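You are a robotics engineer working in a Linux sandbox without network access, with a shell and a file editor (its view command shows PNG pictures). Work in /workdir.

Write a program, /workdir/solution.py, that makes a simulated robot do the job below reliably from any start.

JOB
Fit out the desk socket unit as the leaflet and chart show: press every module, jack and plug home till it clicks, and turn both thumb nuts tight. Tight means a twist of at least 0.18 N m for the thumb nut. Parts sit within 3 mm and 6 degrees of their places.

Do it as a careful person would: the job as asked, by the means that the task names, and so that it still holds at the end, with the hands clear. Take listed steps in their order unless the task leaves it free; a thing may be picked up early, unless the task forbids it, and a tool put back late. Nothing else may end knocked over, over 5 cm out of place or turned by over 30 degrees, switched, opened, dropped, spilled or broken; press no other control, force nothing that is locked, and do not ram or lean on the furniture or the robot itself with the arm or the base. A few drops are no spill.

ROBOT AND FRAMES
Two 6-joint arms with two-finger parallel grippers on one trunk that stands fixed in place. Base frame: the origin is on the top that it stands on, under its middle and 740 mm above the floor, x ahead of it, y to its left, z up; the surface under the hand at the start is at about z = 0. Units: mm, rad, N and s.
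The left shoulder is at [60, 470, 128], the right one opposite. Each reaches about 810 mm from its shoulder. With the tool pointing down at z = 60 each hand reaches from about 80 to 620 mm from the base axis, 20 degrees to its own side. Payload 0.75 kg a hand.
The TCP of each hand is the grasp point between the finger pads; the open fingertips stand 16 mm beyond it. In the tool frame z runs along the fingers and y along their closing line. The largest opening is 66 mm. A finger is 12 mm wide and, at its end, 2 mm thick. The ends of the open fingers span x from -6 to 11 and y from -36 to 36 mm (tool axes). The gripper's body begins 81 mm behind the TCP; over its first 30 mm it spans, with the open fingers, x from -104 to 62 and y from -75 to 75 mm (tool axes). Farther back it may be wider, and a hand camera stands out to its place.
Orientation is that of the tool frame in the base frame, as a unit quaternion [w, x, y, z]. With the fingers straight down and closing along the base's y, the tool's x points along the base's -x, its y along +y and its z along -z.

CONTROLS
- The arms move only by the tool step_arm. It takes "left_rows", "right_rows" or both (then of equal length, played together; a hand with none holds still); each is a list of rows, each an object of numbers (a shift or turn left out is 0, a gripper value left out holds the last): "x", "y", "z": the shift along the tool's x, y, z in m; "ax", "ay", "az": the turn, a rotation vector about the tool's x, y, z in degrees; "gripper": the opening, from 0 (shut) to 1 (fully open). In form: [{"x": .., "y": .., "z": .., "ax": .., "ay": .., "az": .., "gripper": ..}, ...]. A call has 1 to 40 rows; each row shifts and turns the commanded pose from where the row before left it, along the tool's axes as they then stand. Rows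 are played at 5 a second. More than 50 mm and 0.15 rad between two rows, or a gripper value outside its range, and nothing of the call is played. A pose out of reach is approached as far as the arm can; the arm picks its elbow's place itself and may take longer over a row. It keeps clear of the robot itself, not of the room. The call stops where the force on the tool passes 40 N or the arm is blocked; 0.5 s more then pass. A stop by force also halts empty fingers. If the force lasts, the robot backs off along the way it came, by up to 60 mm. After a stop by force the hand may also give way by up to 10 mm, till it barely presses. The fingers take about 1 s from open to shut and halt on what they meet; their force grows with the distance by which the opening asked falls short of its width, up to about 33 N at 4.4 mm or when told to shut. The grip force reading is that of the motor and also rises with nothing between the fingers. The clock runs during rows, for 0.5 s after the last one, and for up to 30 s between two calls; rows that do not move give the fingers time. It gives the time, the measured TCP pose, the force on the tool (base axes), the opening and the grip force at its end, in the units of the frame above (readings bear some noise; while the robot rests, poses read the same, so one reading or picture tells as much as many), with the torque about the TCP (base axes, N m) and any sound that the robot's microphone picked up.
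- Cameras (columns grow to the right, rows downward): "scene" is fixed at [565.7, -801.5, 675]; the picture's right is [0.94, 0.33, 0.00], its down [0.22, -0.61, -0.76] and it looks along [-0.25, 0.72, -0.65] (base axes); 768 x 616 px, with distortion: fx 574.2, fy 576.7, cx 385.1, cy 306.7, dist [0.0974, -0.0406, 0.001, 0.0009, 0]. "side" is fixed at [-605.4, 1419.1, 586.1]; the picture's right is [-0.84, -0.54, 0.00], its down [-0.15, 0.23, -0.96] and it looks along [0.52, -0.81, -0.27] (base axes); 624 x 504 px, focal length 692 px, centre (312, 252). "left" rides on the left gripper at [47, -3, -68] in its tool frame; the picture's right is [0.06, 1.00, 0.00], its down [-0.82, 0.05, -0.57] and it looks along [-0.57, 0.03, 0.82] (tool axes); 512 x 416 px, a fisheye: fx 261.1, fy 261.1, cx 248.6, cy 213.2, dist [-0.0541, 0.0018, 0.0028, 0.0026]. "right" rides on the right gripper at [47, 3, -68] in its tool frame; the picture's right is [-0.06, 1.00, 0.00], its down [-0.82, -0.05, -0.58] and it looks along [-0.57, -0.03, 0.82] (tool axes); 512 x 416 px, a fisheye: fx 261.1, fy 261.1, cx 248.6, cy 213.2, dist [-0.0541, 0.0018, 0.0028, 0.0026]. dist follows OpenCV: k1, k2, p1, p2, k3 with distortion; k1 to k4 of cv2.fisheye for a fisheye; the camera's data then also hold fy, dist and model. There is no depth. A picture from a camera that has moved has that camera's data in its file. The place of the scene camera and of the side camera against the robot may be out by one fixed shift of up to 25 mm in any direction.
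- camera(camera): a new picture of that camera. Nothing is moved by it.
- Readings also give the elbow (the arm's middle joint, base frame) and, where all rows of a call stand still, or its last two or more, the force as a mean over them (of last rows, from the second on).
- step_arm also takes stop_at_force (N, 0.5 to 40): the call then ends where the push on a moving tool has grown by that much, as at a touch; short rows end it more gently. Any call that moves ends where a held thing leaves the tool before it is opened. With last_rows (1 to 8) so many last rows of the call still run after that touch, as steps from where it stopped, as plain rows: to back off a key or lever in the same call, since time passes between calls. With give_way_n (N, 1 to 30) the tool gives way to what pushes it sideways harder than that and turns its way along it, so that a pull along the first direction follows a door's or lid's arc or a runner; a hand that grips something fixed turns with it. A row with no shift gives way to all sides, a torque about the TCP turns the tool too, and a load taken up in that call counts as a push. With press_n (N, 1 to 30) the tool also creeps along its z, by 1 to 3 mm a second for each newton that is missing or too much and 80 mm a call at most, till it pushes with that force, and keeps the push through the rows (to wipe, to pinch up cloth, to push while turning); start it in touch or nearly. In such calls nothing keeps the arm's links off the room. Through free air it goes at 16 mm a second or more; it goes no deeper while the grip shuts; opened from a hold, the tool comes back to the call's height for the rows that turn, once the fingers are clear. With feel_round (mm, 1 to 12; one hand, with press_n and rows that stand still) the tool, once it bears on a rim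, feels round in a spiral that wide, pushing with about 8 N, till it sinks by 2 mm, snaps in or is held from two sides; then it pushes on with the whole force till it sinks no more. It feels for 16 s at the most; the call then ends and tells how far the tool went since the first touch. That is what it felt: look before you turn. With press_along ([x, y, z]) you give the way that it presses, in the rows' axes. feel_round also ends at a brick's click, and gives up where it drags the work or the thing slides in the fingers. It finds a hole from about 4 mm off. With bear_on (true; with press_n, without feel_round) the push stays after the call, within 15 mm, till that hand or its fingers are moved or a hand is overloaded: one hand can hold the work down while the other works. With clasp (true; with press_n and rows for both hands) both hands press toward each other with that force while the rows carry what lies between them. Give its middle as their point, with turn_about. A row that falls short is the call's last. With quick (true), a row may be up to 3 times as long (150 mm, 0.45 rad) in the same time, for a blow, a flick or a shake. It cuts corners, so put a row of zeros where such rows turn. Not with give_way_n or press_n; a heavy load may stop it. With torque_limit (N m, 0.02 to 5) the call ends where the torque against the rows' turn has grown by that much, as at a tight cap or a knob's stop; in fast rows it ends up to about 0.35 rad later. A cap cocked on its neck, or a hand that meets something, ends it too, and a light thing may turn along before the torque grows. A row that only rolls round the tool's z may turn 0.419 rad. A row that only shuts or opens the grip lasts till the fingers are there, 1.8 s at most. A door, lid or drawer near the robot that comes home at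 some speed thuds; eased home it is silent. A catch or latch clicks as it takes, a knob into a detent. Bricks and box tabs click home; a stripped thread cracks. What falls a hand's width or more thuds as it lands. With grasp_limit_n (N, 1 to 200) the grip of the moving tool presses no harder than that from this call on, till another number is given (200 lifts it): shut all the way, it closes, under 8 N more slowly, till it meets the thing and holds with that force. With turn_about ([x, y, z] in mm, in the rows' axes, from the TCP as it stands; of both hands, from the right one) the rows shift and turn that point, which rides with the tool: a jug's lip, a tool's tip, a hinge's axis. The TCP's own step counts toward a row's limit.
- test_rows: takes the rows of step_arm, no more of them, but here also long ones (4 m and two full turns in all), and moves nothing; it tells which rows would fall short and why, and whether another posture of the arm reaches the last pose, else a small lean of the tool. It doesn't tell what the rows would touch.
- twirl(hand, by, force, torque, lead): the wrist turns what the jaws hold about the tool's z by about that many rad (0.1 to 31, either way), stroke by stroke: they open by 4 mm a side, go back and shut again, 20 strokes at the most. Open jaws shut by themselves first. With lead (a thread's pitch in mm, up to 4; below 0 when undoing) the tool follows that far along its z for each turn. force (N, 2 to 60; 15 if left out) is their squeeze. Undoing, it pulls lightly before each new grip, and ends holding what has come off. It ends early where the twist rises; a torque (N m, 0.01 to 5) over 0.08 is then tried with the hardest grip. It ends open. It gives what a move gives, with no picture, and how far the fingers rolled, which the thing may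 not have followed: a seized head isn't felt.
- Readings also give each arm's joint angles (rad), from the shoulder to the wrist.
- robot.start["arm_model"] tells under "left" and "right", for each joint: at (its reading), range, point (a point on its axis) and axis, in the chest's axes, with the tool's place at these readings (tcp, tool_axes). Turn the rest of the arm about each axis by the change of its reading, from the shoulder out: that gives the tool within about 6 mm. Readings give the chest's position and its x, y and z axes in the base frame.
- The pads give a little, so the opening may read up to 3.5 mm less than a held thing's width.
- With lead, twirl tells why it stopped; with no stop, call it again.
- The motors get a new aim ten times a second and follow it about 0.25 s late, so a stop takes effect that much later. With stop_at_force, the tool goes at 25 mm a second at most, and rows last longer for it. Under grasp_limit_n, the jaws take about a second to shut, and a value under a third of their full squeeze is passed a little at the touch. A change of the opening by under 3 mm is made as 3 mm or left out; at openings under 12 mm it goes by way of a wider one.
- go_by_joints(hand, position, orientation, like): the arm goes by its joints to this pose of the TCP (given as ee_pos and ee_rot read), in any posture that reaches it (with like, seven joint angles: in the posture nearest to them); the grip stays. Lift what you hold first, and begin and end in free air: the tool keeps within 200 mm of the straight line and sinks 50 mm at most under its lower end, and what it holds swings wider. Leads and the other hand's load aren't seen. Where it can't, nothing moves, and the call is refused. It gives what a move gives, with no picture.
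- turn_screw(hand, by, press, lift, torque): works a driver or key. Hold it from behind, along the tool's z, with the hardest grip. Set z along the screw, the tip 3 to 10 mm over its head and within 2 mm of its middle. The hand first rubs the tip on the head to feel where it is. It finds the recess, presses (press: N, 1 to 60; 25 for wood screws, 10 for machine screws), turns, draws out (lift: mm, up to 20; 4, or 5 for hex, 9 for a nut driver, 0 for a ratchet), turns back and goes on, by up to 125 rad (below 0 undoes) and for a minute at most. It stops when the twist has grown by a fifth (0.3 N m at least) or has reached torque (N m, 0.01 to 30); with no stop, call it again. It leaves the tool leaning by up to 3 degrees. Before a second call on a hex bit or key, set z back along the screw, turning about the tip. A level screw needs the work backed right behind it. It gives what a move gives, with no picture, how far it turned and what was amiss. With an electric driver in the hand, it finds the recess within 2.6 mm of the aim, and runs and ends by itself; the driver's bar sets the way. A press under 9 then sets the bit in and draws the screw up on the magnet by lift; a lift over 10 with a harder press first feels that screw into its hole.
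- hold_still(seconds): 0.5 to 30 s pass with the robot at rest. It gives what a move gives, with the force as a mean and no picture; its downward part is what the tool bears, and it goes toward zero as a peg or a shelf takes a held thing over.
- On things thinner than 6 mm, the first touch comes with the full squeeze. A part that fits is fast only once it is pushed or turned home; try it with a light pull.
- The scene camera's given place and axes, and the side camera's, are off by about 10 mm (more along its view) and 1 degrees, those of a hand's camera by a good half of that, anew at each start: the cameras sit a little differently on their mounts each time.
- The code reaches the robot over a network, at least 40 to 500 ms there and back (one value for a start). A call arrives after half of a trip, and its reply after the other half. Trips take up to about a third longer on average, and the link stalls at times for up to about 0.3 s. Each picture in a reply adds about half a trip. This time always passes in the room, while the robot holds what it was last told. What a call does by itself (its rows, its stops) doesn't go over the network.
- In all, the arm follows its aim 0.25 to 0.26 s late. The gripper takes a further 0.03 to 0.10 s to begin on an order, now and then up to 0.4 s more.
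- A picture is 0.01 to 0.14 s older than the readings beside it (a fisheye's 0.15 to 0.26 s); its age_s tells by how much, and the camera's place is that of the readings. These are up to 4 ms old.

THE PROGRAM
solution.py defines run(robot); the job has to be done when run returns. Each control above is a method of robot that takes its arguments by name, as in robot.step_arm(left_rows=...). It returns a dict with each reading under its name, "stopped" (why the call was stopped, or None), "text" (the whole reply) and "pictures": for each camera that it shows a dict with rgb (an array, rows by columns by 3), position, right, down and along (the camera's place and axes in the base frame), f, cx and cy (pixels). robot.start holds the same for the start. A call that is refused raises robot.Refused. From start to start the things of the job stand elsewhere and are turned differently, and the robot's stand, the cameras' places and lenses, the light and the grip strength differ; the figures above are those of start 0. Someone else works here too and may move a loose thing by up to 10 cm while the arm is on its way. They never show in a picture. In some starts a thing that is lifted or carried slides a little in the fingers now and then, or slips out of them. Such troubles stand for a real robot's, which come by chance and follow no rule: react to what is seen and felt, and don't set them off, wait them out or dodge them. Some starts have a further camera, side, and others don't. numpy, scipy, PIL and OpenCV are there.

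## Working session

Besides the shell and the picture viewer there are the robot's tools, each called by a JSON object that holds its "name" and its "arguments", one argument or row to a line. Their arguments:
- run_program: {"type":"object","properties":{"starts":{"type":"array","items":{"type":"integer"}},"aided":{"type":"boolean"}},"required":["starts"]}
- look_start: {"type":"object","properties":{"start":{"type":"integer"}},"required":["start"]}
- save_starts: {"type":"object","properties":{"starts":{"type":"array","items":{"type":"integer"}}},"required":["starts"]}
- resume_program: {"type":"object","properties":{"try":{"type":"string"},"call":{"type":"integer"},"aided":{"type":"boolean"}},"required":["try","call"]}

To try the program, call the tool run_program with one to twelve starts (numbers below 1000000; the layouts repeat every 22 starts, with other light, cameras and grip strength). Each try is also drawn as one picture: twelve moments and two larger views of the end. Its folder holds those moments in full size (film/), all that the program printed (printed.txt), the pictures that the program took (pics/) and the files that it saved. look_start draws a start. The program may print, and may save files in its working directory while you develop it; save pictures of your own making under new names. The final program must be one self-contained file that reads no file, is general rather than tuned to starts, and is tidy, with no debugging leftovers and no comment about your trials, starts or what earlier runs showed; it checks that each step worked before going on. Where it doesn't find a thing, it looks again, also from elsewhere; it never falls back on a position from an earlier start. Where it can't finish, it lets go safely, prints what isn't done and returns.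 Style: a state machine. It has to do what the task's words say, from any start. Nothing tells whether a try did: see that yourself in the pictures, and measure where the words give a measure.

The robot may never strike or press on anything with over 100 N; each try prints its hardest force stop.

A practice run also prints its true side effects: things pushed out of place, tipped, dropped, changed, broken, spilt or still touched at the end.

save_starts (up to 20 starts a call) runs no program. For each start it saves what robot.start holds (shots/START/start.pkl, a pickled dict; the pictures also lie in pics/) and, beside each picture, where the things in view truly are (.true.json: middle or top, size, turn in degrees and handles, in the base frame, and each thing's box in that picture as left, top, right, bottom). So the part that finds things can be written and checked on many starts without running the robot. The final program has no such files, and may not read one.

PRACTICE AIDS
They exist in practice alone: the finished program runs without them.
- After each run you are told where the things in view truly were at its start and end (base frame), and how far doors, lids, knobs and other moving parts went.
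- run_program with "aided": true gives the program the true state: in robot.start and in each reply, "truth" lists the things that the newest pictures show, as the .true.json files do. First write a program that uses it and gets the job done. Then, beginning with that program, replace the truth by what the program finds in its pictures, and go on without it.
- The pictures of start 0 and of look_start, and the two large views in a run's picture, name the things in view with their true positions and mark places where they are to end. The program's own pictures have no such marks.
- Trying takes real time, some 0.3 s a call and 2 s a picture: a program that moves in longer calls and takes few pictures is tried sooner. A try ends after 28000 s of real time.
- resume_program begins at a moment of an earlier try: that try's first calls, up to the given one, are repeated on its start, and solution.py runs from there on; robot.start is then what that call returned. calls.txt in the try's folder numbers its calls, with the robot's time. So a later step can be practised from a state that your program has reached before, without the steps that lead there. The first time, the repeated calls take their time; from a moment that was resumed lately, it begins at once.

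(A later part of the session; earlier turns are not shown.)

```bash
cd /workdir; cat src/i_plan.py; cat exp/lib.py
```

```text
# ---------------------------------------------------------------- planning how a thing gets to its place

SLACKS = ((8.0, 0.0), (4.5, 0.3), (2.2, 1.3))
PASS_SLACK, PASS_COST, RELAY_COST = 6.0, 3.0, 3.0
STEEPEST = 32


def tool_at(tips, closing, approach):
    """The tool's pose with the middle of its fingertips at a point."""
    R = np.stack([np.cross(closing, approach), closing, approach], -1)
    return pose(tips - R @ TIP, R)


def crowding(gaps):
    return np.where(gaps > -2.5, 3 * np.exp(-np.maximum(gaps, -3) / 1.3), np.inf)


class Grasps:
    """All the ways to hold a kind of thing, as poses of the tool in the thing's axes."""

    def __init__(self, shape, sites):
        found = []
        for height, axis, width, beyond, cost in sites:
            ways = [exp_rot(axis * angle) @ -EZ for angle in circle_steps(15)]
            tools = np.array([tool_at(EZ * height + way * beyond, axis * side, way) for way in ways for side in (1, -1)])
            rest = shape.boxes[(shape.boxes[:, 0, 2] > height) | (shape.boxes[:, 1, 2] < height)]
            if len(rest):
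                tools = tools[clearance(gripper_hulls(width), tools, Blocks([(rest, pose(), 0)]), 3) > 0.8]
            found += [(T, EZ * height, width, cost) for T in tools]
        self.tools, self.points, self.widths, self.costs = map(np.array, zip(*found))
        self.takers = np.flatnonzero(angle_to(self.tools[:, :3, 2], -EZ) < STEEPEST)
        self.passes = self.passing(self.tools, self.widths)

    def passing(self, tools, widths):
        """What it costs to hand the thing from each of some grasps to each of those that can put it in."""
        costs = np.full((len(tools), len(self.takers)), np.inf)
        hulls = {width: gripper_hulls(width, width + 2 * PASS_SLACK, body_margin=16) for width in set(widths)}
        for column, k in enumerate(self.takers):
            boxes = gripper_boxes(self.widths[k], self.widths[k] + 2 * PASS_SLACK)
            blocks = Blocks([(boxes, self.tools[k], 16.0 * (np.arange(len(boxes)) >= len(boxes) - len(BODY_BOXES)))])
            angles = angle_to(tools[:, :3, 2], self.tools[k, :3, 2])
            for width in hulls:
                rows = np.flatnonzero((widths == width) & (angles > 70))
                gaps = clearance(hulls[width], tools[rows], blocks, 8)
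                costs[rows, column] = np.where(gaps > 1, crowding(gaps - 2), np.inf) + ((angles[rows] - 110) / 70) ** 2
        return costs + PASS_COST + self.costs[self.takers]


def access(arm, tools, widths, blocks, lift, mishaps=()):
    """For tool poses at which the fingers take or leave a thing: the cost of each, and the opening to come or go with."""
    shape, tools = tools.shape[:-2], tools.reshape(-1, 4, 4)
    widths = np.broadcast_to(widths, shape).ravel()
    costs, openings, tilts = np.full(len(tools), np.inf), widths.copy(), angle_to(tools[:, :3, 2], -EZ)
    live = np.flatnonzero(tilts < 55)
    reach = [strain(arm.geometry.rough_joints(T)) for T in (tools[live], tools[live] @ pose((0, 0, -50)), shifted(tools[live], EZ * lift))]
    reach = reach[0] + 0.3 * (reach[1] + reach[2])
    live, reach = live[np.isfinite(reach)], reach[np.isfinite(reach)]
    for width in set(widths[live]):
        rows = live[widths[live] == width]
        for slack, price in SLACKS:
            opening = min(width + 2 * slack, OPENING)
            hulls = gripper_hulls(width, opening)
            heights = ((tools[rows, 2, :3] @ hulls.corners.reshape(-1, 3).T) - np.repeat(hulls.margins, 8)).min(1) + tools[rows, 2, 3]
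            rows, heights = rows[heights > 0], heights[heights > 0]
            gaps = clearance(hulls, tools[rows], blocks, 6)
            cost = price + crowding(gaps) + crowding(2 * heights)
            openings[rows[cost < costs[rows]]] = opening
            costs[rows] = np.minimum(costs[rows], cost)
            rows = rows[gaps < 3.5]
    costs[live] += reach + 0.5 * (tilts[live] / 30) ** 2
    for hand, T in mishaps:
        unlike = (norm(tools[:, :3, 3] - T[:3, 3], axis=1) / 20) ** 2 + (norm(tools[:, :3, :3] - T[:3, :3], axis=(1, 2)) / 0.5) ** 2
        costs += 1.5 * np.exp(-unlike) * (hand == arm.hand)
    return costs.reshape(shape), openings.reshape(shape)


def cheapest(costs):
    return np.unravel_index(np.argmin(costs), costs.shape)


def free_places(room, thing, blocks, middle, spread):
    """Poses in which a thing can be set down on the table round a point, and what each costs."""
    spots = level_shifts(180, 10, 480) + (290, 0, 0)
    local = (spots + EZ * 4) @ blocks.back[:, :3, :3].reshape(-1, 3).T
    free = box_distance(local.reshape(len(spots), -1, 3) + blocks.back[:, :3, 3], blocks.half).min(1)
    rating = norm((spots - middle)[:, :2] / spread, axis=1) + 3 * np.exp(-(free - 0.6 * thing.shape.radius) / 14)
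    chosen = []
    for spot in spots[np.argsort(rating)[:400]]:
        if len(chosen) < 6 and all(norm(spot - other) > 42 for other in chosen):
            chosen.append(spot)
    yaws = room.unit[:3, :3] @ rot_z(circle_steps(45))
    rests = [(thing.resting(thing.kind.rests[number] @ rot_z(flip)), cost) for number, cost in thing.kind.relays.items()
             for flip in circle_steps(180 if number or thing.kind.rests[0] is not UPRIGHT else 360)]
    places = np.concatenate([pose(spot, yaws) @ T for spot in chosen for T, _ in rests])
    costs = np.repeat([cost for _ in chosen for _, cost in rests], len(yaws))
    gaps = clearance(shape_hulls(thing.shape, pose()), places, blocks, 12)
    return places[gaps > 3], (costs + crowding((gaps - 3) / 2))[gaps > 3]


class Plan:
    """What it costs to get a thing to its seat, or only aside, from each way of holding it in either hand.

    It may go straight in, pass from hand to hand in the air, or be set down and taken anew."""

    def __init__(self, mover, thing, aside=False):
        kind, room = thing.kind, mover.room
        kind.grasps = grasps = kind.grasps or Grasps(thing.shape, kind.sites)
        self.mover, self.thing, self.grasps, self.aside = mover, thing, grasps, aside
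        self.blocks, self.seats = room.blocks([thing]), room.seats(thing)
        if aside:
            side = math.copysign(1, thing.last_seen[1] if thing.pose is None else thing.middle[1])
            self.places, self.place_costs = free_places(room, thing, self.blocks, (250, 330 * side, 0), 150)
        else:
            self.places, self.place_costs = free_places(room, thing, self.blocks, (230, 0, 0), (150, 70))
        arms = list(mover.arms.values())
        inserts = {arm: self.insertions(arm, grasps.tools, grasps.widths)[0].min(0) for arm in arms}
        downs = {arm: self.reaches(arm, self.places, grasps.tools, grasps.widths)[0] for arm in arms}
        self.values, self.onward = inserts, self.place_costs
        for _ in range(4):
            if not aside:
                takes = [(downs[arm] + grasps.costs + self.values[arm]).min(1, initial=np.inf) for arm in arms]
                self.onward = self.place_costs + RELAY_COST + np.minimum(*takes)
            self.values = {arm: np.minimum.reduce([inserts[arm], self.handovers(arm, grasps.passes).min(1),
                                                   (downs[arm] + self.onward[:, None]).min(0, initial=np.inf)]) for arm in arms}

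    def reaches(self, arm, poses, tools, widths):
        return access(arm, poses[:, None] @ tools, widths, self.blocks, 45, self.thing.mishaps)

    def insertions(self, arm, tools, widths):
        tilts = angle_to(tools[:, :3, 2], -EZ)
        rows = np.flatnonzero((tilts < STEEPEST + 6) & (not self.aside))
        costs, openings = np.full((len(self.seats), len(tools)), np.inf), np.zeros((len(self.seats), len(tools)))
        costs[:, rows], openings[:, rows] = access(arm, shifted(self.seats, EZ * 1.5)[:, None] @ tools[rows], widths[rows], self.blocks,
                                                   self.thing.kind.depth + 30, self.thing.mishaps)
        return costs + 1.2 * (tilts / 30) ** 2, openings

    def handovers(self, arm, passes):
        takers = self.grasps.takers
        spoilt = sum(2.0 * (hand == "pass") * (norm(self.grasps.tools[takers] - T, axis=(1, 2)) < 1) for hand, T in self.thing.mishaps)
        return passes + self.values[self.mover.other(arm)][takers] + spoilt

    def pick(self, arms):
        """(cost, arm, the thing's pose as it is to be taken, the grasp's number, opening) of the best way to take it up."""
        poses, options = self.thing.pose @ pose(R=rot_z(circle_steps(360 / self.thing.turns))), []
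        for arm in arms:
            costs, openings = self.reaches(arm, poses, self.grasps.tools, self.grasps.widths)
            costs += self.grasps.costs + self.values[arm]
            costs += 0.15 * norm((poses[:, None] @ self.grasps.tools - arm.tool)[..., :3, :3], axis=(2, 3))
            turn, number = cheapest(costs)
            options.append((costs[turn, number], arm, poses[turn], number, openings[turn, number]))
        return min(options, key=lambda option: option[0])

    def next_move(self, arm):
        """(cost, state, what that state needs) of the best move for an arm that holds the thing."""
        tools, widths = inv(arm.grasp)[None], np.array([arm.held_width])
        inserts, releases = self.insertions(arm, tools, widths)
        passes = self.handovers(arm, self.grasps.passing(tools, widths))[0]
        options = [(inserts.min(), State.INSERT, (self.seats[inserts.argmin()], releases[inserts.argmin(), 0])),
                   (passes.min(), State.HAND_OVER, self.grasps.takers[passes.argmin()])]
        if len(self.places):
            downs, openings = self.reaches(arm, self.places, tools, widths)
            downs = downs[:, 0] + self.onward
            options.append((downs.min(), State.SET_DOWN, (self.places[downs.argmin()], openings[downs.argmin(), 0])))
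        return min(options, key=lambda option: option[0])


def meeting(mover, giver, grasp, opening):
    """The pose in the air at which the other hand can best take the giver's load with a grasp."""
    taker = mover.other(giver)
    tools = {giver: inv(giver.grasp), taker: grasp}
    left, right = (tools[mover.arms[hand]] for hand in HANDS)
    across = unit(right[:3, 2] - left[:3, 2])
    ahead = unit(np.cross(across, 0.02 * left[:3, 0] - left[:3, 2] - right[:3, 2]))
    between = pose((left[:3, 3] + right[:3, 3]) / 2, np.stack([ahead, across, np.cross(ahead, across)], 1))
    R = np.concatenate([rot_z(rad(yaw)) @ rot_x(rad(roll)) @ rot_y(circle_steps(24)) for yaw in (-30, -15, 0, 15, 30) for roll in (-20, 0, 20)])
    poses = np.concatenate([pose(place, R) for place in itertools.product((230, 280, 330), (-50, 0, 50), (150, 190, 230))]) @ inv(between)
    costs, joints = (poses[:, 2, 3] - 150) / 150, {}
    for arm, T in tools.items():
        joints[arm] = arm.geometry.rough_joints(poses @ T)
        costs += strain(joints[arm]) + 0.4 * strain(arm.geometry.rough_joints(poses @ T @ pose((0, 0, -70))))
        costs += 0.05 * np.nan_to_num(np.abs(joints[arm] - USUAL)).sum(1)
    best = np.argsort(costs)[:120]
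    best, blocks = best[np.isfinite(costs[best])], mover.room.blocks(more=[slab(45)])
    for arm in tools:
        best = best[arm_gaps(arm, joints[arm][best], mover.hulls(arm, opening), blocks) > 15]
    if not len(best):
        raise Trouble("the hands cannot meet")
    return poses[best[0]]
import glob,pickle,time,sys,os,re
def log(*a,**k): pass
def show(*a,**k): pass
for _f in sorted(glob.glob('/workdir/src/[a-y]_*.py')): exec(compile(open(_f).read(),_f,'exec'))
np.set_printoptions(suppress=True,linewidth=200,precision=2)
def tool(p,yaw=0,tilt=0,roll=0): return pose(p,rot_z(rad(yaw))@rot_y(rad(tilt))@rot_x(rad(roll))@DOWN)
def bgr(v): return np.clip(24*np.expm1(v.tone[:,:,::-1]/TONES),0,255).astype(np.uint8)
def overlay(v,items,s=2,box=None,gamma=1.0,rot=False,mask=False):
    im=bgr(v)
    if gamma!=1: im=(255*(im/255.)**gamma).astype(np.uint8)
    if mask: im[cv2.morphologyEx(v.free,cv2.MORPH_GRADIENT,np.ones((2,2),np.uint8))>0]=(255,0,0)
    x0,y0=0,0
    if box is not None:
        x0,y0,x1,y1=[int(b) for b in box]; im=cv2.copyMakeBorder(im,600,600,600,600,0)[y0+600:y1+600,x0+600:x1+600]
    im=cv2.resize(im,None,fx=s,fy=s,interpolation=cv2.INTER_CUBIC if s>1 else cv2.INTER_AREA)
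    for k,(sh,T) in enumerate(items):
        idx=seen_points(v,sh,T,[it for j,it in enumerate(items) if j!=k],most=5000) if hasattr(sh,'n1') else slice(None)
        for u in (v.project(apply(T,sh.points[idx]))-(x0,y0)+0.5)*s-0.5:
            cv2.circle(im,(int(u[0]*16),int(u[1]*16)),10 if s<4 else 14,[(0,255,0),(255,0,255),(0,255,255),(255,255,0)][k%4],-1,cv2.LINE_AA,4)
    return cv2.rotate(im,cv2.ROTATE_180) if rot else im
def zoom(v,p,r,items=(),size=300,gamma=.6,**kw):
    c=np.clip(v.project(p),-200,700); k=norm(v.project(p+v.T[:3,0]*r)-v.project(p)); k=min(max(int(k),8),250)
    return cv2.resize(overlay(v,list(items),size/2/k,(int(c[0])-k,int(c[1])-k,int(c[0])+k,int(c[1])+k),gamma=gamma,rot=True,**kw),(size,size))
def label(im,t):
    for k,l in enumerate(t.split('\n')):
        cv2.putText(im,l,(2,11+12*k),0,.4,(0,0,0),3); cv2.putText(im,l,(2,11+12*k),0,.4,(255,255,255),1)
    return im
def mont(ims,n,out):
    H=max(i.shape[0] for i in ims); W=max(i.shape[1] for i in ims)
    ims=[cv2.copyMakeBorder(i,0,H-i.shape[0],0,W-i.shape[1],0) for i in ims]
    while len(ims)%n: ims.append(np.zeros_like(ims[0]))
    cv2.imwrite(out,np.vstack([np.hstack(ims[i:i+n]) for i in range(0,len(ims),n)]))
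def extra(text): return ' | '.join(l for l in text.split('\n') if l.strip() and not re.match(r'(t:|stops so far|left_|right_|chest|(left|right) joints allow)',l))
def pack(v): return (cv2.imencode('.png',v.tone)[1],{k:x for k,x in v.__dict__.items() if k not in('tone','free','unmasked','maps')})
def unpack(e):
    v=View.__new__(View); v.__dict__.update(e[1]); v.tone=cv2.imdecode(e[0],1); v.maps=None
    v.free=np.zeros(v.tone.shape[:2],np.uint8); v.free[3:-3,3:-3]=1
    y,x=np.ogrid[:v.height,:v.width]; v.free[np.hypot(x-v.centre[0],y-v.centre[1])>262]=0; v.unmasked=v.free.copy()
    if hasattr(v,'tool'): mask_own_fingers(v,inv(v.tool)@v.T,v.opening)
    return v
def rectify(v,z,xr,yr,s=1):
    X,Y=np.meshgrid(np.arange(xr[1],xr[0],-1/s),np.arange(yr[1],yr[0],-1/s),indexing='ij'); uv=v.project(np.stack([X,Y,X*0+z],-1))
    return (sample(bgr(v),uv)*v.is_free(uv)[...,None]).astype(np.uint8)
KINDS='MODULE JACK FRAME NUT PLUG CHARGER STICK RECEIVER DONGLE'.split()
def load_job(path):
    job,state,_=pickle.load(open(path,'rb')); fresh={t.name:t for t in make_things()}
    for t in job.room.things:
        f=fresh[t.name]
        if job.plan and job.plan.thing is t: f.kind.grasps=t.kind.grasps
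        t.kind,t.shape,t.seat=f.kind,f.shape,f.seat
        for k,x in f.__dict__.items(): t.__dict__.setdefault(k,x)
    return job,state
def pic_view(run,attrs,n=None):
    n=attrs['call'] if n is None else n; f=glob.glob('%s/pics/%03d_%s.png'%(run,n+1,attrs['hand']))
    tone=cv2.GaussianBlur(np.log1p(cv2.imread(f[0])[:,:,::-1].astype(np.float32)/24),(0,0),0.6)
    v=unpack((cv2.imencode('.png',np.round(tone*TONES).astype(np.uint8))[1],{k:x for k,x in attrs.items() if k!='tool'})); v.tool=attrs['tool']; return v
def read_shows(run):
    out=[]; f=open(run+'/shows.pkl','rb')
    while True:
        try: out.append(pickle.load(f))
        except EOFError: return out
```

```bash
cd /workdir; cat src/k_job.py
```

```text
# ---------------------------------------------------------------- the job

State = enum.Enum("State", "SURVEY CHOOSE SEEK APPROACH TAKE DECIDE HAND_OVER SET_DOWN INSERT INSPECT PRESS TIGHTEN "
                           "TAKE_FRAME SET_FRAME RECOVER FINISH END")
MOST_EFFORTS, MOST_TROUBLES = 24, 80
TIGHT = 0.25


def backed(T, distance):
    return T @ pose((0, 0, -distance))


def lifted(T, height):
    return shifted(T, EZ * height)


class Job:
    """The state machine. Each state is the method of its name, and returns the next state."""

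    def __init__(self, robot):
        self.room = Room(make_things())
        self.body = Scout(robot, self.room)
        self.arms = list(self.body.arms.values())
        self.thing, self.plan, self.arm, self.detail, self.attempt = None, None, None, None, None
        self.troubles = 0

    def run(self, state=State.SURVEY):
        while state is not State.END:
            log(state.name, self.thing and self.thing.name, job=self, state=state)
            self.attempt = None if state is not State.RECOVER else self.attempt
            try:
                state = getattr(self, state.name.lower())()
            except Trouble as trouble:
                log("TROUBLE", trouble)
                self.troubles, self.reason = self.troubles + 1, trouble
                state = State.END if state is State.FINISH else State.RECOVER if self.troubles < MOST_TROUBLES else State.FINISH
            self.listen()
        undone = [thing.name for thing in self.room.things if not thing.home]
        print("Not done: " + ", ".join(undone) if undone else "Every part has clicked home and both thumb nuts are tight.")

    def listen(self):
        """Note what has clicked in and what has popped out. Returns whether the thing in hand is clicked in."""
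        sounds, self.body.sounds = self.body.sounds, []
        for sound in sounds:
            fast = [t for t in self.room.things if t.clicked]
            if sound != "pop" and self.thing:
                self.thing.clicked = True
            elif fast:
                loosened = self.thing if self.thing in fast else min(fast, key=lambda t: min(norm(t.middle - a.tool[:3, 3]) for a in self.arms))
                loosened.clicked, loosened.home = False, False
        return bool(self.thing and self.thing.clicked)

    def survey(self):
        room = self.room
        views = self.body.survey()
        frame, loose = next(t for t in room.things if t.kind is FRAME), [t for t in room.things if t.kind is not FRAME]
        find_frame(views, frame, room, room.unit @ pose((FRAME_X, 0, 12)), 15, 4)
        find_boards(views, room)
        find_things(views, loose, room, True)
        room.unexplored = []
        log("unit", room.unit[:3, 3], [(t.name, round(t.merit, 2)) for t in room.things if t.merit < SURE])
        self.body.seek([t for t in loose if t.merit < SURE], None, views)
        for thing in loose:
            thing.searches = int(thing.pose is None)
        left, right = (t for t in loose if t.kind is NUT)
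        if left.pose is not None and right.pose is not None and left.pose[1, 3] < right.pose[1, 3]:
            left.pose, right.pose = right.pose, left.pose
        return State.CHOOSE

    def in_the_way(self, thing, margin):
        """The loose things that are on a thing's way into its seat, or that lie on the frame."""
        seat = self.room.seats(thing)[0]
        poses = lifted(seat, np.arange(2, thing.kind.depth + 25, 8)[:, None])
        if thing.kind is FRAME:
            poses = np.concatenate([poses, lifted(thing.pose, np.array([[8], [20]]))])
        hulls = shape_hulls(thing.shape, pose())
        return [t for t in self.room.placed([thing]) if not (t.home or t.entered or t.kind is FRAME)
                and clearance(hulls, poses, Blocks([(t.shape.boxes, t.pose, 0)]), margin + 1).min() < margin]

    def takes_up(self, thing, aside):
        """Plan for a thing, and tell whether there is a way."""
        self.thing, thing.efforts = thing, thing.efforts + 1
        self.plan = Plan(self.body, thing, aside)
        return np.isfinite(self.plan.pick(self.arms)[0])

    def choose(self):
        """Take the leaflet's steps in their order; first find what is lost, and clear away what is in the way."""
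        todo = [t for t in self.room.things if not t.home]
        step = min((t.step for t in todo), default=0)
        self.thing = next((t for t in todo if t.pose is None and t.searches < (3 if t.step == step else 1)), None)
        if self.thing:
            return State.SEEK
        due = [t for t in todo if t.step == step and t.pose is not None and t.efforts < MOST_EFFORTS]
        due.sort(key=lambda t: (not t.entered, t.efforts // 8, round(t.shape.hi[2]), abs(t.middle[1])))
        blockers = {t: [] if t.entered else self.in_the_way(t, -1) for t in due}
        for blocker in dict.fromkeys(sum(blockers.values(), [])):
            if blocker.efforts < MOST_EFFORTS and self.takes_up(blocker, True):
                return State.APPROACH
        for thing in (t for t in due if not blockers[t]):
            if thing.kind is FRAME or thing.entered:
                self.thing, thing.efforts = thing, thing.efforts + 1
                return State.TAKE_FRAME if thing.kind is FRAME else State.TIGHTEN if thing.kind is NUT else State.PRESS
            if self.takes_up(thing, False):
                return State.APPROACH
        for thing in due:
            near = [t for t in self.room.placed([thing]) if not (t.home or t.entered or t.kind is FRAME)
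                    and norm(t.middle - thing.middle) < t.shape.radius + thing.shape.radius + 25]
            for neighbour in near + self.in_the_way(thing, 25):
                if neighbour.efforts < MOST_EFFORTS and self.takes_up(neighbour, True):
                    return State.APPROACH
        return State.FINISH

    def seek(self):
        thing = self.thing
        thing.searches += 1
        if thing.kind is FRAME:
            self.body.seek_frame(thing)
        else:
            self.body.seek([thing], thing.last_seen)
        if thing.pose is not None:
            thing.searches = 0
        return State.CHOOSE

    def stand_off(self, arms):
        """Go near the best grasp. Returns the grasp's number."""
        cost, self.arm, self.thing.pose, number, opening = self.plan.pick(arms)
        if not np.isfinite(cost):
            raise Trouble("no way to take it")
        goal = self.thing.pose @ self.plan.grasps.tools[number]
        self.attempt, goal = (self.arm.hand, goal), lifted(backed(goal, 25), 28)
        log("  pick %.1f" % cost, self.arm.hand, "site", self.plan.grasps.points[number][2], self.plan.grasps.widths[number], "open", opening, "tilt %.0f" % angle_to(goal[:3, 2], -EZ), self.thing.middle)
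        if np.abs(difference(goal, self.arm.tool) / (12, 12, 12, 0.2, 0.2, 0.2)).max() > 1 or abs(opening - self.arm.width) > 2:
            self.body.park(self.body.other(self.arm))
            self.body.travel(self.arm, goal, opening)
        return number

    def approach(self):
        self.stand_off(self.arms)
        if self.body.sight_lying(self.body.look(self.arm), self.thing, 7.5):
            return State.TAKE
        self.thing.lose(self.thing.middle)
        return State.CHOOSE

    def close_on(self, arm, number, T):
        """Shut the fingers on the thing at T, which they square and centre."""
        grasps, opening = self.plan.grasps, arm.width
        self.body.grip({arm: 0})
        log("  shut", arm.width, grasps.widths[number], arm.force)
        if abs(arm.width + 0.7 - grasps.widths[number]) > 2.6:
            self.body.grip({arm: opening})
            raise Trouble("the fingers did not shut on it as they should")
        T = inv(self.reached) @ T
        point, closing = apply(T, grasps.points[number]), T[:3, :3] @ grasps.tools[number, :3, 1]
        arm.grasp = pose(point * (1, 0, 1), exp_rot(np.cross(closing, EY))) @ pose(-point) @ T
        arm.load, arm.held_width = self.thing, grasps.widths[number]

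    def reach(self, arm, goal):
        self.body.slide(arm, goal, 5)
        self.reached = arm.tool
        log("  reached", apply(inv(goal), arm.tool[:3, 3]), arm.force)
        if norm(apply(arm.tool, TIP) - apply(goal, TIP)) > 5:
            raise Trouble("the fingers were held up")

    def take(self):
        body, thing = self.body, self.thing
        number = self.stand_off([self.arm])
        arm, grasp = self.arm, self.plan.grasps.tools[number]
        body.slide(arm, backed(thing.pose @ grasp, 18), 10)
        body.sight_lying(body.look(arm), thing, 3)
        self.reach(arm, thing.pose @ grasp)
        self.close_on(arm, number, thing.pose)
        thing.lose(thing.middle)
        body.withdraw(arm, 60, EZ)
        body.sight_load(arm, body.look(arm))
        return State.DECIDE

    def decide(self):
        self.thing.efforts += 1
        cost, state, self.detail = self.plan.next_move(self.arm)
        if not self.plan.aside and (self.thing.efforts > MOST_EFFORTS or not np.isfinite(cost)):
            self.plan = Plan(self.body, self.thing, True)
            cost, state, self.detail = self.plan.next_move(self.arm)
        log("  next %.1f" % cost, self.arm.hand, "tilt %.0f" % angle_to(inv(self.arm.grasp)[:3, 2], -EZ))
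        if np.isfinite(cost) and self.thing.efforts < MOST_EFFORTS + 5:
            return state
        self.put_off([self.arm])
        return State.CHOOSE

    def put_off(self, arms):
        """Lower what the hands hold till it bears, and let go."""
        for _ in range(3):
            heights = [arm.tool[2, 3] for arm in arms]
            self.body.play({arm: [arm.command] * 25 for arm in arms}, press_n=4, press_along=(-arms[0].tool[2, :3]).tolist())
            if max(height - arm.tool[2, 3] for height, arm in zip(heights, arms)) < 40:
                break
        for arm in arms:
            arm.load.lose(apply(arm.tool, TIP))
        self.let_go({arm: arm.width + 12 for arm in arms})

    def let_go(self, openings, distance=22, rise=30):
        for arm in openings:
            arm.load = None
        self.body.grip(openings)
        for arm in openings:
            self.body.withdraw(arm, distance)
            if rise:
                self.body.withdraw(arm, rise, EZ)

    def hand_over(self):
        body, thing, giver, number = self.body, self.thing, self.arm, self.detail
        taker, grasp = body.other(giver), self.plan.grasps.tools[number]
        opening, self.attempt = self.plan.grasps.widths[number] + 2 * PASS_SLACK, ("pass", grasp)
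        place = meeting(body, giver, grasp, opening)
        log("  meet", place[:3, 3], "site", self.plan.grasps.points[number][2], self.plan.grasps.widths[number], "V %.0f" % angle_to(grasp[:3, 2], inv(giver.grasp)[:3, 2]))
        body.park(taker)
        body.travel(giver, place @ inv(giver.grasp))
        body.sight_load(giver, body.look(giver))
        T, views = giver.tool @ giver.grasp, []
        body.travel(taker, backed(T @ grasp, 62), opening)
        views.append(body.look(taker))
        body.slide(taker, backed(T @ grasp, 22), 10)
        views.append(body.look(taker))
        hand = solid_shape(gripper_boxes(giver.width))
        fits = [fit_shape(views, thing.shape, shifted(T, d), firm(2.5, 1.0, lever=T[:3, :3] @ thing.shape.middle), [(hand, shifted(giver.tool, d))], (5, 3, 2), T, 200)
                for d in np.r_[np.zeros((1, 3)), np.eye(3) * 2.5, np.eye(3) * -2.5]]
        fit = max(fits, key=lambda f: f.score)
        log("  offered %.2f" % fit.score, difference(fit.T, T) * (1, 1, 1, 57, 57, 57))
        show(views[1], "offered", thing, fit.T)
        T = fit.T if fit.score > 0.35 else T
        self.reach(taker, T @ grasp)
        self.close_on(taker, number, T)
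        self.arm = taker
        self.let_go({giver: giver.held_width + 2 * PASS_SLACK}, 65, 0)
        body.sight_load(taker, body.look(taker))
        body.park(giver)
        return State.DECIDE

    def set_down(self):
        body, arm, thing, (place, opening) = self.body, self.arm, self.thing, self.detail
        self.attempt = arm.hand, place @ inv(arm.grasp)
        log("  down at", apply(place, thing.shape.middle), place[2, :3])
        body.park(body.other(arm))
        body.travel(arm, lifted(place, 50) @ inv(arm.grasp))
        body.sight_load(arm, body.look(arm))
        body.slide(arm, lifted(place, 8) @ inv(arm.grasp), 10)
        body.slide(arm, lifted(place, -1) @ inv(arm.grasp), 2.5)
        height = (arm.tool @ arm.grasp - place)[2, 3]
        log("  down", (arm.tool @ arm.grasp - place)[:3, 3], arm.force)
        if height > 5:
            raise Trouble("something is under it")
        thing.pose, thing.merit = lifted(arm.tool @ arm.grasp, -height), SURE
        self.let_go({arm: opening})
        return State.CHOOSE

    def feel(self, arm, force):
        """Press down and feel round for the hole."""
        self.body.play({arm: [arm.command] * 3}, press_n=force, feel_round=3, press_along=(-arm.tool[2, :3]).tolist())

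    def push(self, arm, point, forces):
        """Push straight down at a point, ever harder till it clicks, and ease off."""
        for force in forces:
            if self.listen():
                break
            command = arm.bearing(point, -EZ * force)
            whole = self.body.play({arm: list(np.linspace(arm.command, command, 4)[1:]) + [command] * 3})
            log("  push", force, "%.1f" % apply(arm.tool, TIP)[2], arm.force)
            if not whole:
                break
        for _ in range(2):
            self.body.play({arm: [arm.bearing(point, -EZ)] * 2})

    def insert(self):
        body, arm, thing, (seat, opening) = self.body, self.arm, self.thing, self.detail
        depth, self.attempt = thing.kind.depth, (arm.hand, seat @ inv(arm.grasp))
        inward = unit((shoulder(arm.hand) - seat[:3, 3]) * (1, 1, 0))
        body.park(body.other(arm))
        body.travel(arm, lifted(seat, depth + 30) @ inv(arm.grasp))
        for offset in (inward, 0 * inward, 2.2 * inward, np.cross(EZ, inward) * 1.5 + inward, np.cross(inward, EZ) * 1.5 + inward):
            body.slide(arm, lifted(seat, depth + 10) @ inv(arm.grasp))
            view = body.look(arm)
            body.sight_load(arm, view)
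            found = body.sight_place(view, thing.seat + EZ * depth, [(thing.shape, view.tool @ arm.grasp)], thing.host) @ seat
            body.slide(arm, shifted(found, EZ * (depth + 2) + offset) @ inv(arm.grasp), 3)
            log("  over", (arm.tool @ arm.grasp - found)[:3, 3], inward)
            self.feel(arm, 6 if thing.kind is NUT else 20)
            log("  felt", (arm.tool @ arm.grasp - found)[:3, 3], arm.force)
            if thing.kind is not NUT and not self.listen() and (arm.tool @ arm.grasp - found)[2, 3] < depth - 2.5:
                self.push(arm, found[:3, 3], (16, 25))
            if not self.listen():
                body.sight_load(arm, body.look(arm))
            height = 0.0 if thing.clicked else (arm.tool @ arm.grasp - found)[2, 3]
            if height < depth - np.clip(0.4 * depth, 3.5, 9):
                thing.pose, thing.entered, thing.presses = lifted(seat, height), True, 0
                self.let_go({arm: opening}, 30, 0)
                return State.INSPECT
            body.withdraw(arm, depth + 16 - height, EZ)
        raise Trouble("it does not go in")

    def inspect(self):
        """A part is home when it has clicked and is seen to sit low."""
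        thing = self.thing
        seat = min(self.room.seats(thing), key=lambda S: norm(S - thing.pose))
        merit, _ = self.body.sight_seated(self.body.look(self.arm), thing)
        height = (thing.pose - seat)[2, 3]
        if self.listen() and (height < 1.8 or thing.presses > 1):
            thing.pose, thing.home = seat, True
        elif merit < 0.4 and not thing.clicked:
            thing.lose(seat[:3, 3])
        elif thing.presses > 2:
            thing.entered = False
        self.body.withdraw(self.arm, 25, EZ)
        return State.CHOOSE

    def come_over(self, point, width, turns):
        """Bring the best placed hand, upright, over a point of the thing in its seat. Returns its pose there, as it sees it."""
        body, thing, options = self.body, self.thing, []
        tools = np.array([tool_at(apply(thing.pose, point), self.room.unit[:3, :3] @ rot_z(rad(turn)) @ EY, -EZ) for turn in turns])
        gaps = clearance(gripper_hulls(width), tools, self.room.blocks([thing]), 8)
        for arm in self.arms:
            q = arm.geometry.rough_joints(tools)
            costs = strain(q) + strain(arm.geometry.rough_joints(lifted(tools, 30))) + crowding(gaps) + 0.1 * np.nan_to_num(np.abs(q - arm.q)).sum(1)
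            options.append((costs.min(), arm, tools[costs.argmin()]))
        cost, self.arm, goal = min(options, key=lambda option: option[0])
        if not np.isfinite(cost):
            raise Trouble("no hand gets there")
        body.park(body.other(self.arm))
        body.travel(self.arm, lifted(goal, 30), width)
        merit, error = body.sight_seated(body.look(self.arm), thing)
        if merit < 0.4 and not thing.clicked:
            thing.lose(thing.middle)
            raise Trouble("it is not in its seat")
        return error @ tool_at(apply(thing.pose, point), goal[:3, 1], -EZ)

    def press(self):
        """Press a part home with the fingertips."""
        thing = self.thing
        thing.presses += 1
        top = EZ * (42 if thing.kind is MODULE else thing.shape.hi[2])
        goal = self.come_over(top, thing.kind.straddle, (0, 180) if thing.kind.straddle else (0, 90, 180, 270))
        self.body.slide(self.arm, lifted(goal, 1), 5)
        clicked, thing.clicked = thing.clicked, False
        self.push(self.arm, apply(goal, TIP), (10, 18) if clicked else (10, 18, 26, 32, 32))
        thing.clicked = self.listen() or clicked
        self.body.withdraw(self.arm, 30)
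        self.body.grip({self.arm: 50})
        return State.INSPECT

    def tighten(self):
        """Turn a thumb nut on by some turns; it is home when the twist has risen and it is seen to be down on the frame."""
        body, nut = self.body, self.thing
        goal = self.come_over(EZ * 4.5, 44, range(0, 360, 30))
        arm, seat = self.arm, lifted(self.room.seats(nut)[0], -NUT_TRAVEL)
        self.reach(arm, goal @ pose((TIP[0], 0, 0)))
        body.grip({arm: 0})
        stopped = ""
        if abs(arm.width - 24.3) < 2.5:
            body.call("twirl", hand=arm.hand, by=18, force=15, torque=TIGHT, lead=1.0)
            arm.command, stopped = arm.q.copy(), body.stopped or ""
        log("  twirled", arm.width, arm.q[5], arm.tool[:3, 3] - seat[:3, 3])
        body.grip({arm: 44})
        body.withdraw(arm, 30, EZ)
        body.sight_seated(body.look(arm), nut)
        if "twist" in stopped and (nut.pose - seat)[2, 3] < 3:
            nut.pose, nut.home = seat, True
        return State.CHOOSE

    def take_frame(self):
        """Take the frame by both ends."""
        body, frame, seat, goals, sighted = self.body, self.thing, self.room.seats(self.thing)[0], {}, {}
        frame.pose = max(frame.pose @ pose(R=rot_z(circle_steps(180))), key=lambda T: T[1, 1])
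        for arm in self.arms:
            side, ends = SIDE[arm.hand], np.array([165, 175, 155, 185, 145, 135, 125])
            tools = np.array([tool_at(np.array([0, side * y, 3.0]), side * EX, -EZ) for y in ends])
            costs = access(arm, np.array([frame.pose, seat])[:, None] @ tools, 58.2, self.room.blocks([frame]), 45, frame.mishaps)[0]
            grasp = tools[np.argmin(np.minimum(costs, 50).sum(0) + np.abs(ends - 165) / 40)]
            self.attempt = arm.hand, frame.pose @ grasp
            body.travel(arm, lifted(frame.pose @ grasp, 42), OPENING)
            view, others = body.look(arm), self.room.shapes([frame])
            starts = [frame.pose] + best_starts([view], frame.shape, [frame.pose], level_shifts(7, 1), 1, others, 150)
            fit = best_fit([view], frame.shape, starts, firm((2, 2, 0.6), 0.4, lever=(frame.pose @ grasp - frame.pose)[:3, 3]), others)
            log("  frame %.2f" % fit.score, grasp[1, 3], difference(fit.T, frame.pose) * (1, 1, 1, 57, 57, 57))
            show(view, "frame", frame, fit.T, grasp[:3, 3])
            if fit.score < 0.4:
                frame.lose(frame.middle)
                return State.CHOOSE
            goals[arm], sighted[arm] = fit.T @ grasp, fit.T
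        body.follow({arm: arm.line(arm.tool, goal, 6) for arm, goal in goals.items()})
        grasps = {arm: inv(arm.tool) @ sighted[arm] for arm in self.arms}
        body.grip({arm: 0 for arm in self.arms})
        if any(abs(arm.width - 57.7) > 2.5 for arm in self.arms):
            body.grip({arm: OPENING for arm in self.arms})
            raise Trouble("the fingers did not shut on the frame")
        for arm in self.arms:
            arm.load, arm.grasp = frame, grasps[arm]
        self.detail = frame.pose
        frame.lose(frame.middle)
        return State.SET_FRAME

    def set_frame(self):
        """Carry the frame over the studs, and feel each end onto its own."""
        body, frame, start, seat = self.body, self.thing, self.detail, self.room.seats(self.thing)[0]
        holes, studs = {arm: EY * STUD_Y * SIDE[arm.hand] for arm in self.arms}, {}
        held, over = {arm: inv(start) @ arm.tool for arm in self.arms}, lifted(seat, FRAME.depth + 14)

        def carry(A, B, count):
            body.follow({arm: [arm.joints(nudged(A, difference(B, A) * k / count) @ held[arm]) for k in range(1, count + 1)] for arm in self.arms})

        def gap(arm):
            return apply(arm.tool @ arm.grasp, holes[arm]) - studs[arm]

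        raised = lifted(start, (over - start)[2, 3])
        carry(start, raised, 8)
        carry(raised, over, 10)
        for _ in range(3):
            for arm in self.arms:
                view = body.look(arm)
                T = view.tool @ arm.grasp
                fit = fit_shape([view], frame.shape, T, firm(1.3, 1.0, lever=T[:3, :3] @ holes[arm]), self.room.shapes())
                arm.grasp = inv(view.tool) @ fit.T
                studs[arm] = apply(body.sight_place(view, holes[arm] + EZ * 50, [(frame.shape, fit.T)]) @ seat, holes[arm])
                log("  frame %.2f" % fit.score, gap(arm))
            body.follow({arm: [arm.joints(shifted(arm.tool, (EZ * (FRAME.depth + 2) - gap(arm)) * k / 4)) for k in range(1, 5)] for arm in self.arms})
            for arm in self.arms * 3:
                if gap(arm)[2] > 1.0:
                    self.feel(arm, 8)
                    log("  felt", *[gap(a) for a in self.arms])
            if max(gap(arm)[2] for arm in self.arms) < 8:
                break
            body.follow({arm: [arm.joints(lifted(arm.tool, (FRAME.depth + 12 - gap(arm)[2]) * k / 8)) for k in range(1, 9)] for arm in self.arms})
        else:
            carry(over, raised, 10)
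            carry(raised, start, 10)
            frame.pose = start
            self.let_go({arm: OPENING for arm in self.arms})
            return State.CHOOSE
        body.play({arm: [arm.command] * 10 for arm in self.arms}, press_n=10)
        log("  pressed", *[gap(a) for a in self.arms])
        frame.pose, heights = seat, []
        self.let_go({arm: OPENING for arm in self.arms}, 35, 0)
        for arm in self.arms:
            view = body.look(arm)
            body.sight_place(view, holes[arm] + EZ * 50, [])
            fit = best_fit([view], frame.shape, lifted(seat, np.array([[0], [3], [7]])), firm((0.5, 0.5, 2), 0.7, lever=holes[arm]), self.room.shapes([frame]))
            heights.append((apply(fit.T, holes[arm]) - apply(seat, holes[arm]))[2] if fit.score > 0.35 else np.inf)
            show(view, "seated", frame, fit.T, holes[arm])
            body.withdraw(arm, 25, EZ)
        log("  frame heights", heights)
        frame.home = max(heights) < 2.5
        return State.CHOOSE

    def recover(self):
        """Back off, and see what the hands still hold."""
        body = self.body
        body.call("hold_still", seconds=1.0)
        if self.thing and self.attempt:
            self.thing.mishaps.append(self.attempt)
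        dropped = [arm for arm in self.arms if arm.load and arm.width < EMPTY]
        for arm in dropped:
            arm.load.lose(apply(arm.tool, TIP))
            arm.load = None
        holders = [arm for arm in self.arms if arm.load]
        if holders and holders[0].load.kind is FRAME:
            self.put_off(holders)
            holders = []
        elif len(holders) > 1:
            self.let_go({body.other(self.arm): body.other(self.arm).width + 2 * PASS_SLACK}, 0, 0)
            holders = [self.arm]
        for arm in self.arms:
            if arm not in holders and (arm.tool[2, 3] < 120 or norm((arm.tool - body.other(arm).tool)[:3, 3]) < 80):
                body.withdraw(arm, 55)
        if not holders:
            return State.SURVEY if self.room.unexplored else State.CHOOSE
        self.arm = holders[0]
        if self.listen() and self.thing.kind is not NUT:
            self.thing.pose = min(self.room.seats(self.thing), key=lambda S: norm(S - self.arm.tool @ self.arm.grasp))
            self.thing.entered = True
            self.let_go({self.arm: self.arm.width + 9}, 30, 0)
            return State.INSPECT
        if self.arm.tool[2, 3] < 140:
            body.withdraw(self.arm, 35, EZ)
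        body.sight_load(self.arm, body.look(self.arm))
        return State.DECIDE

    def finish(self):
        holders = [arm for arm in self.arms if arm.load]
        if holders:
            self.put_off(holders)
        for arm in self.arms:
            self.body.park(arm)
        return State.END


def run(robot):
    Job(robot).run()
```

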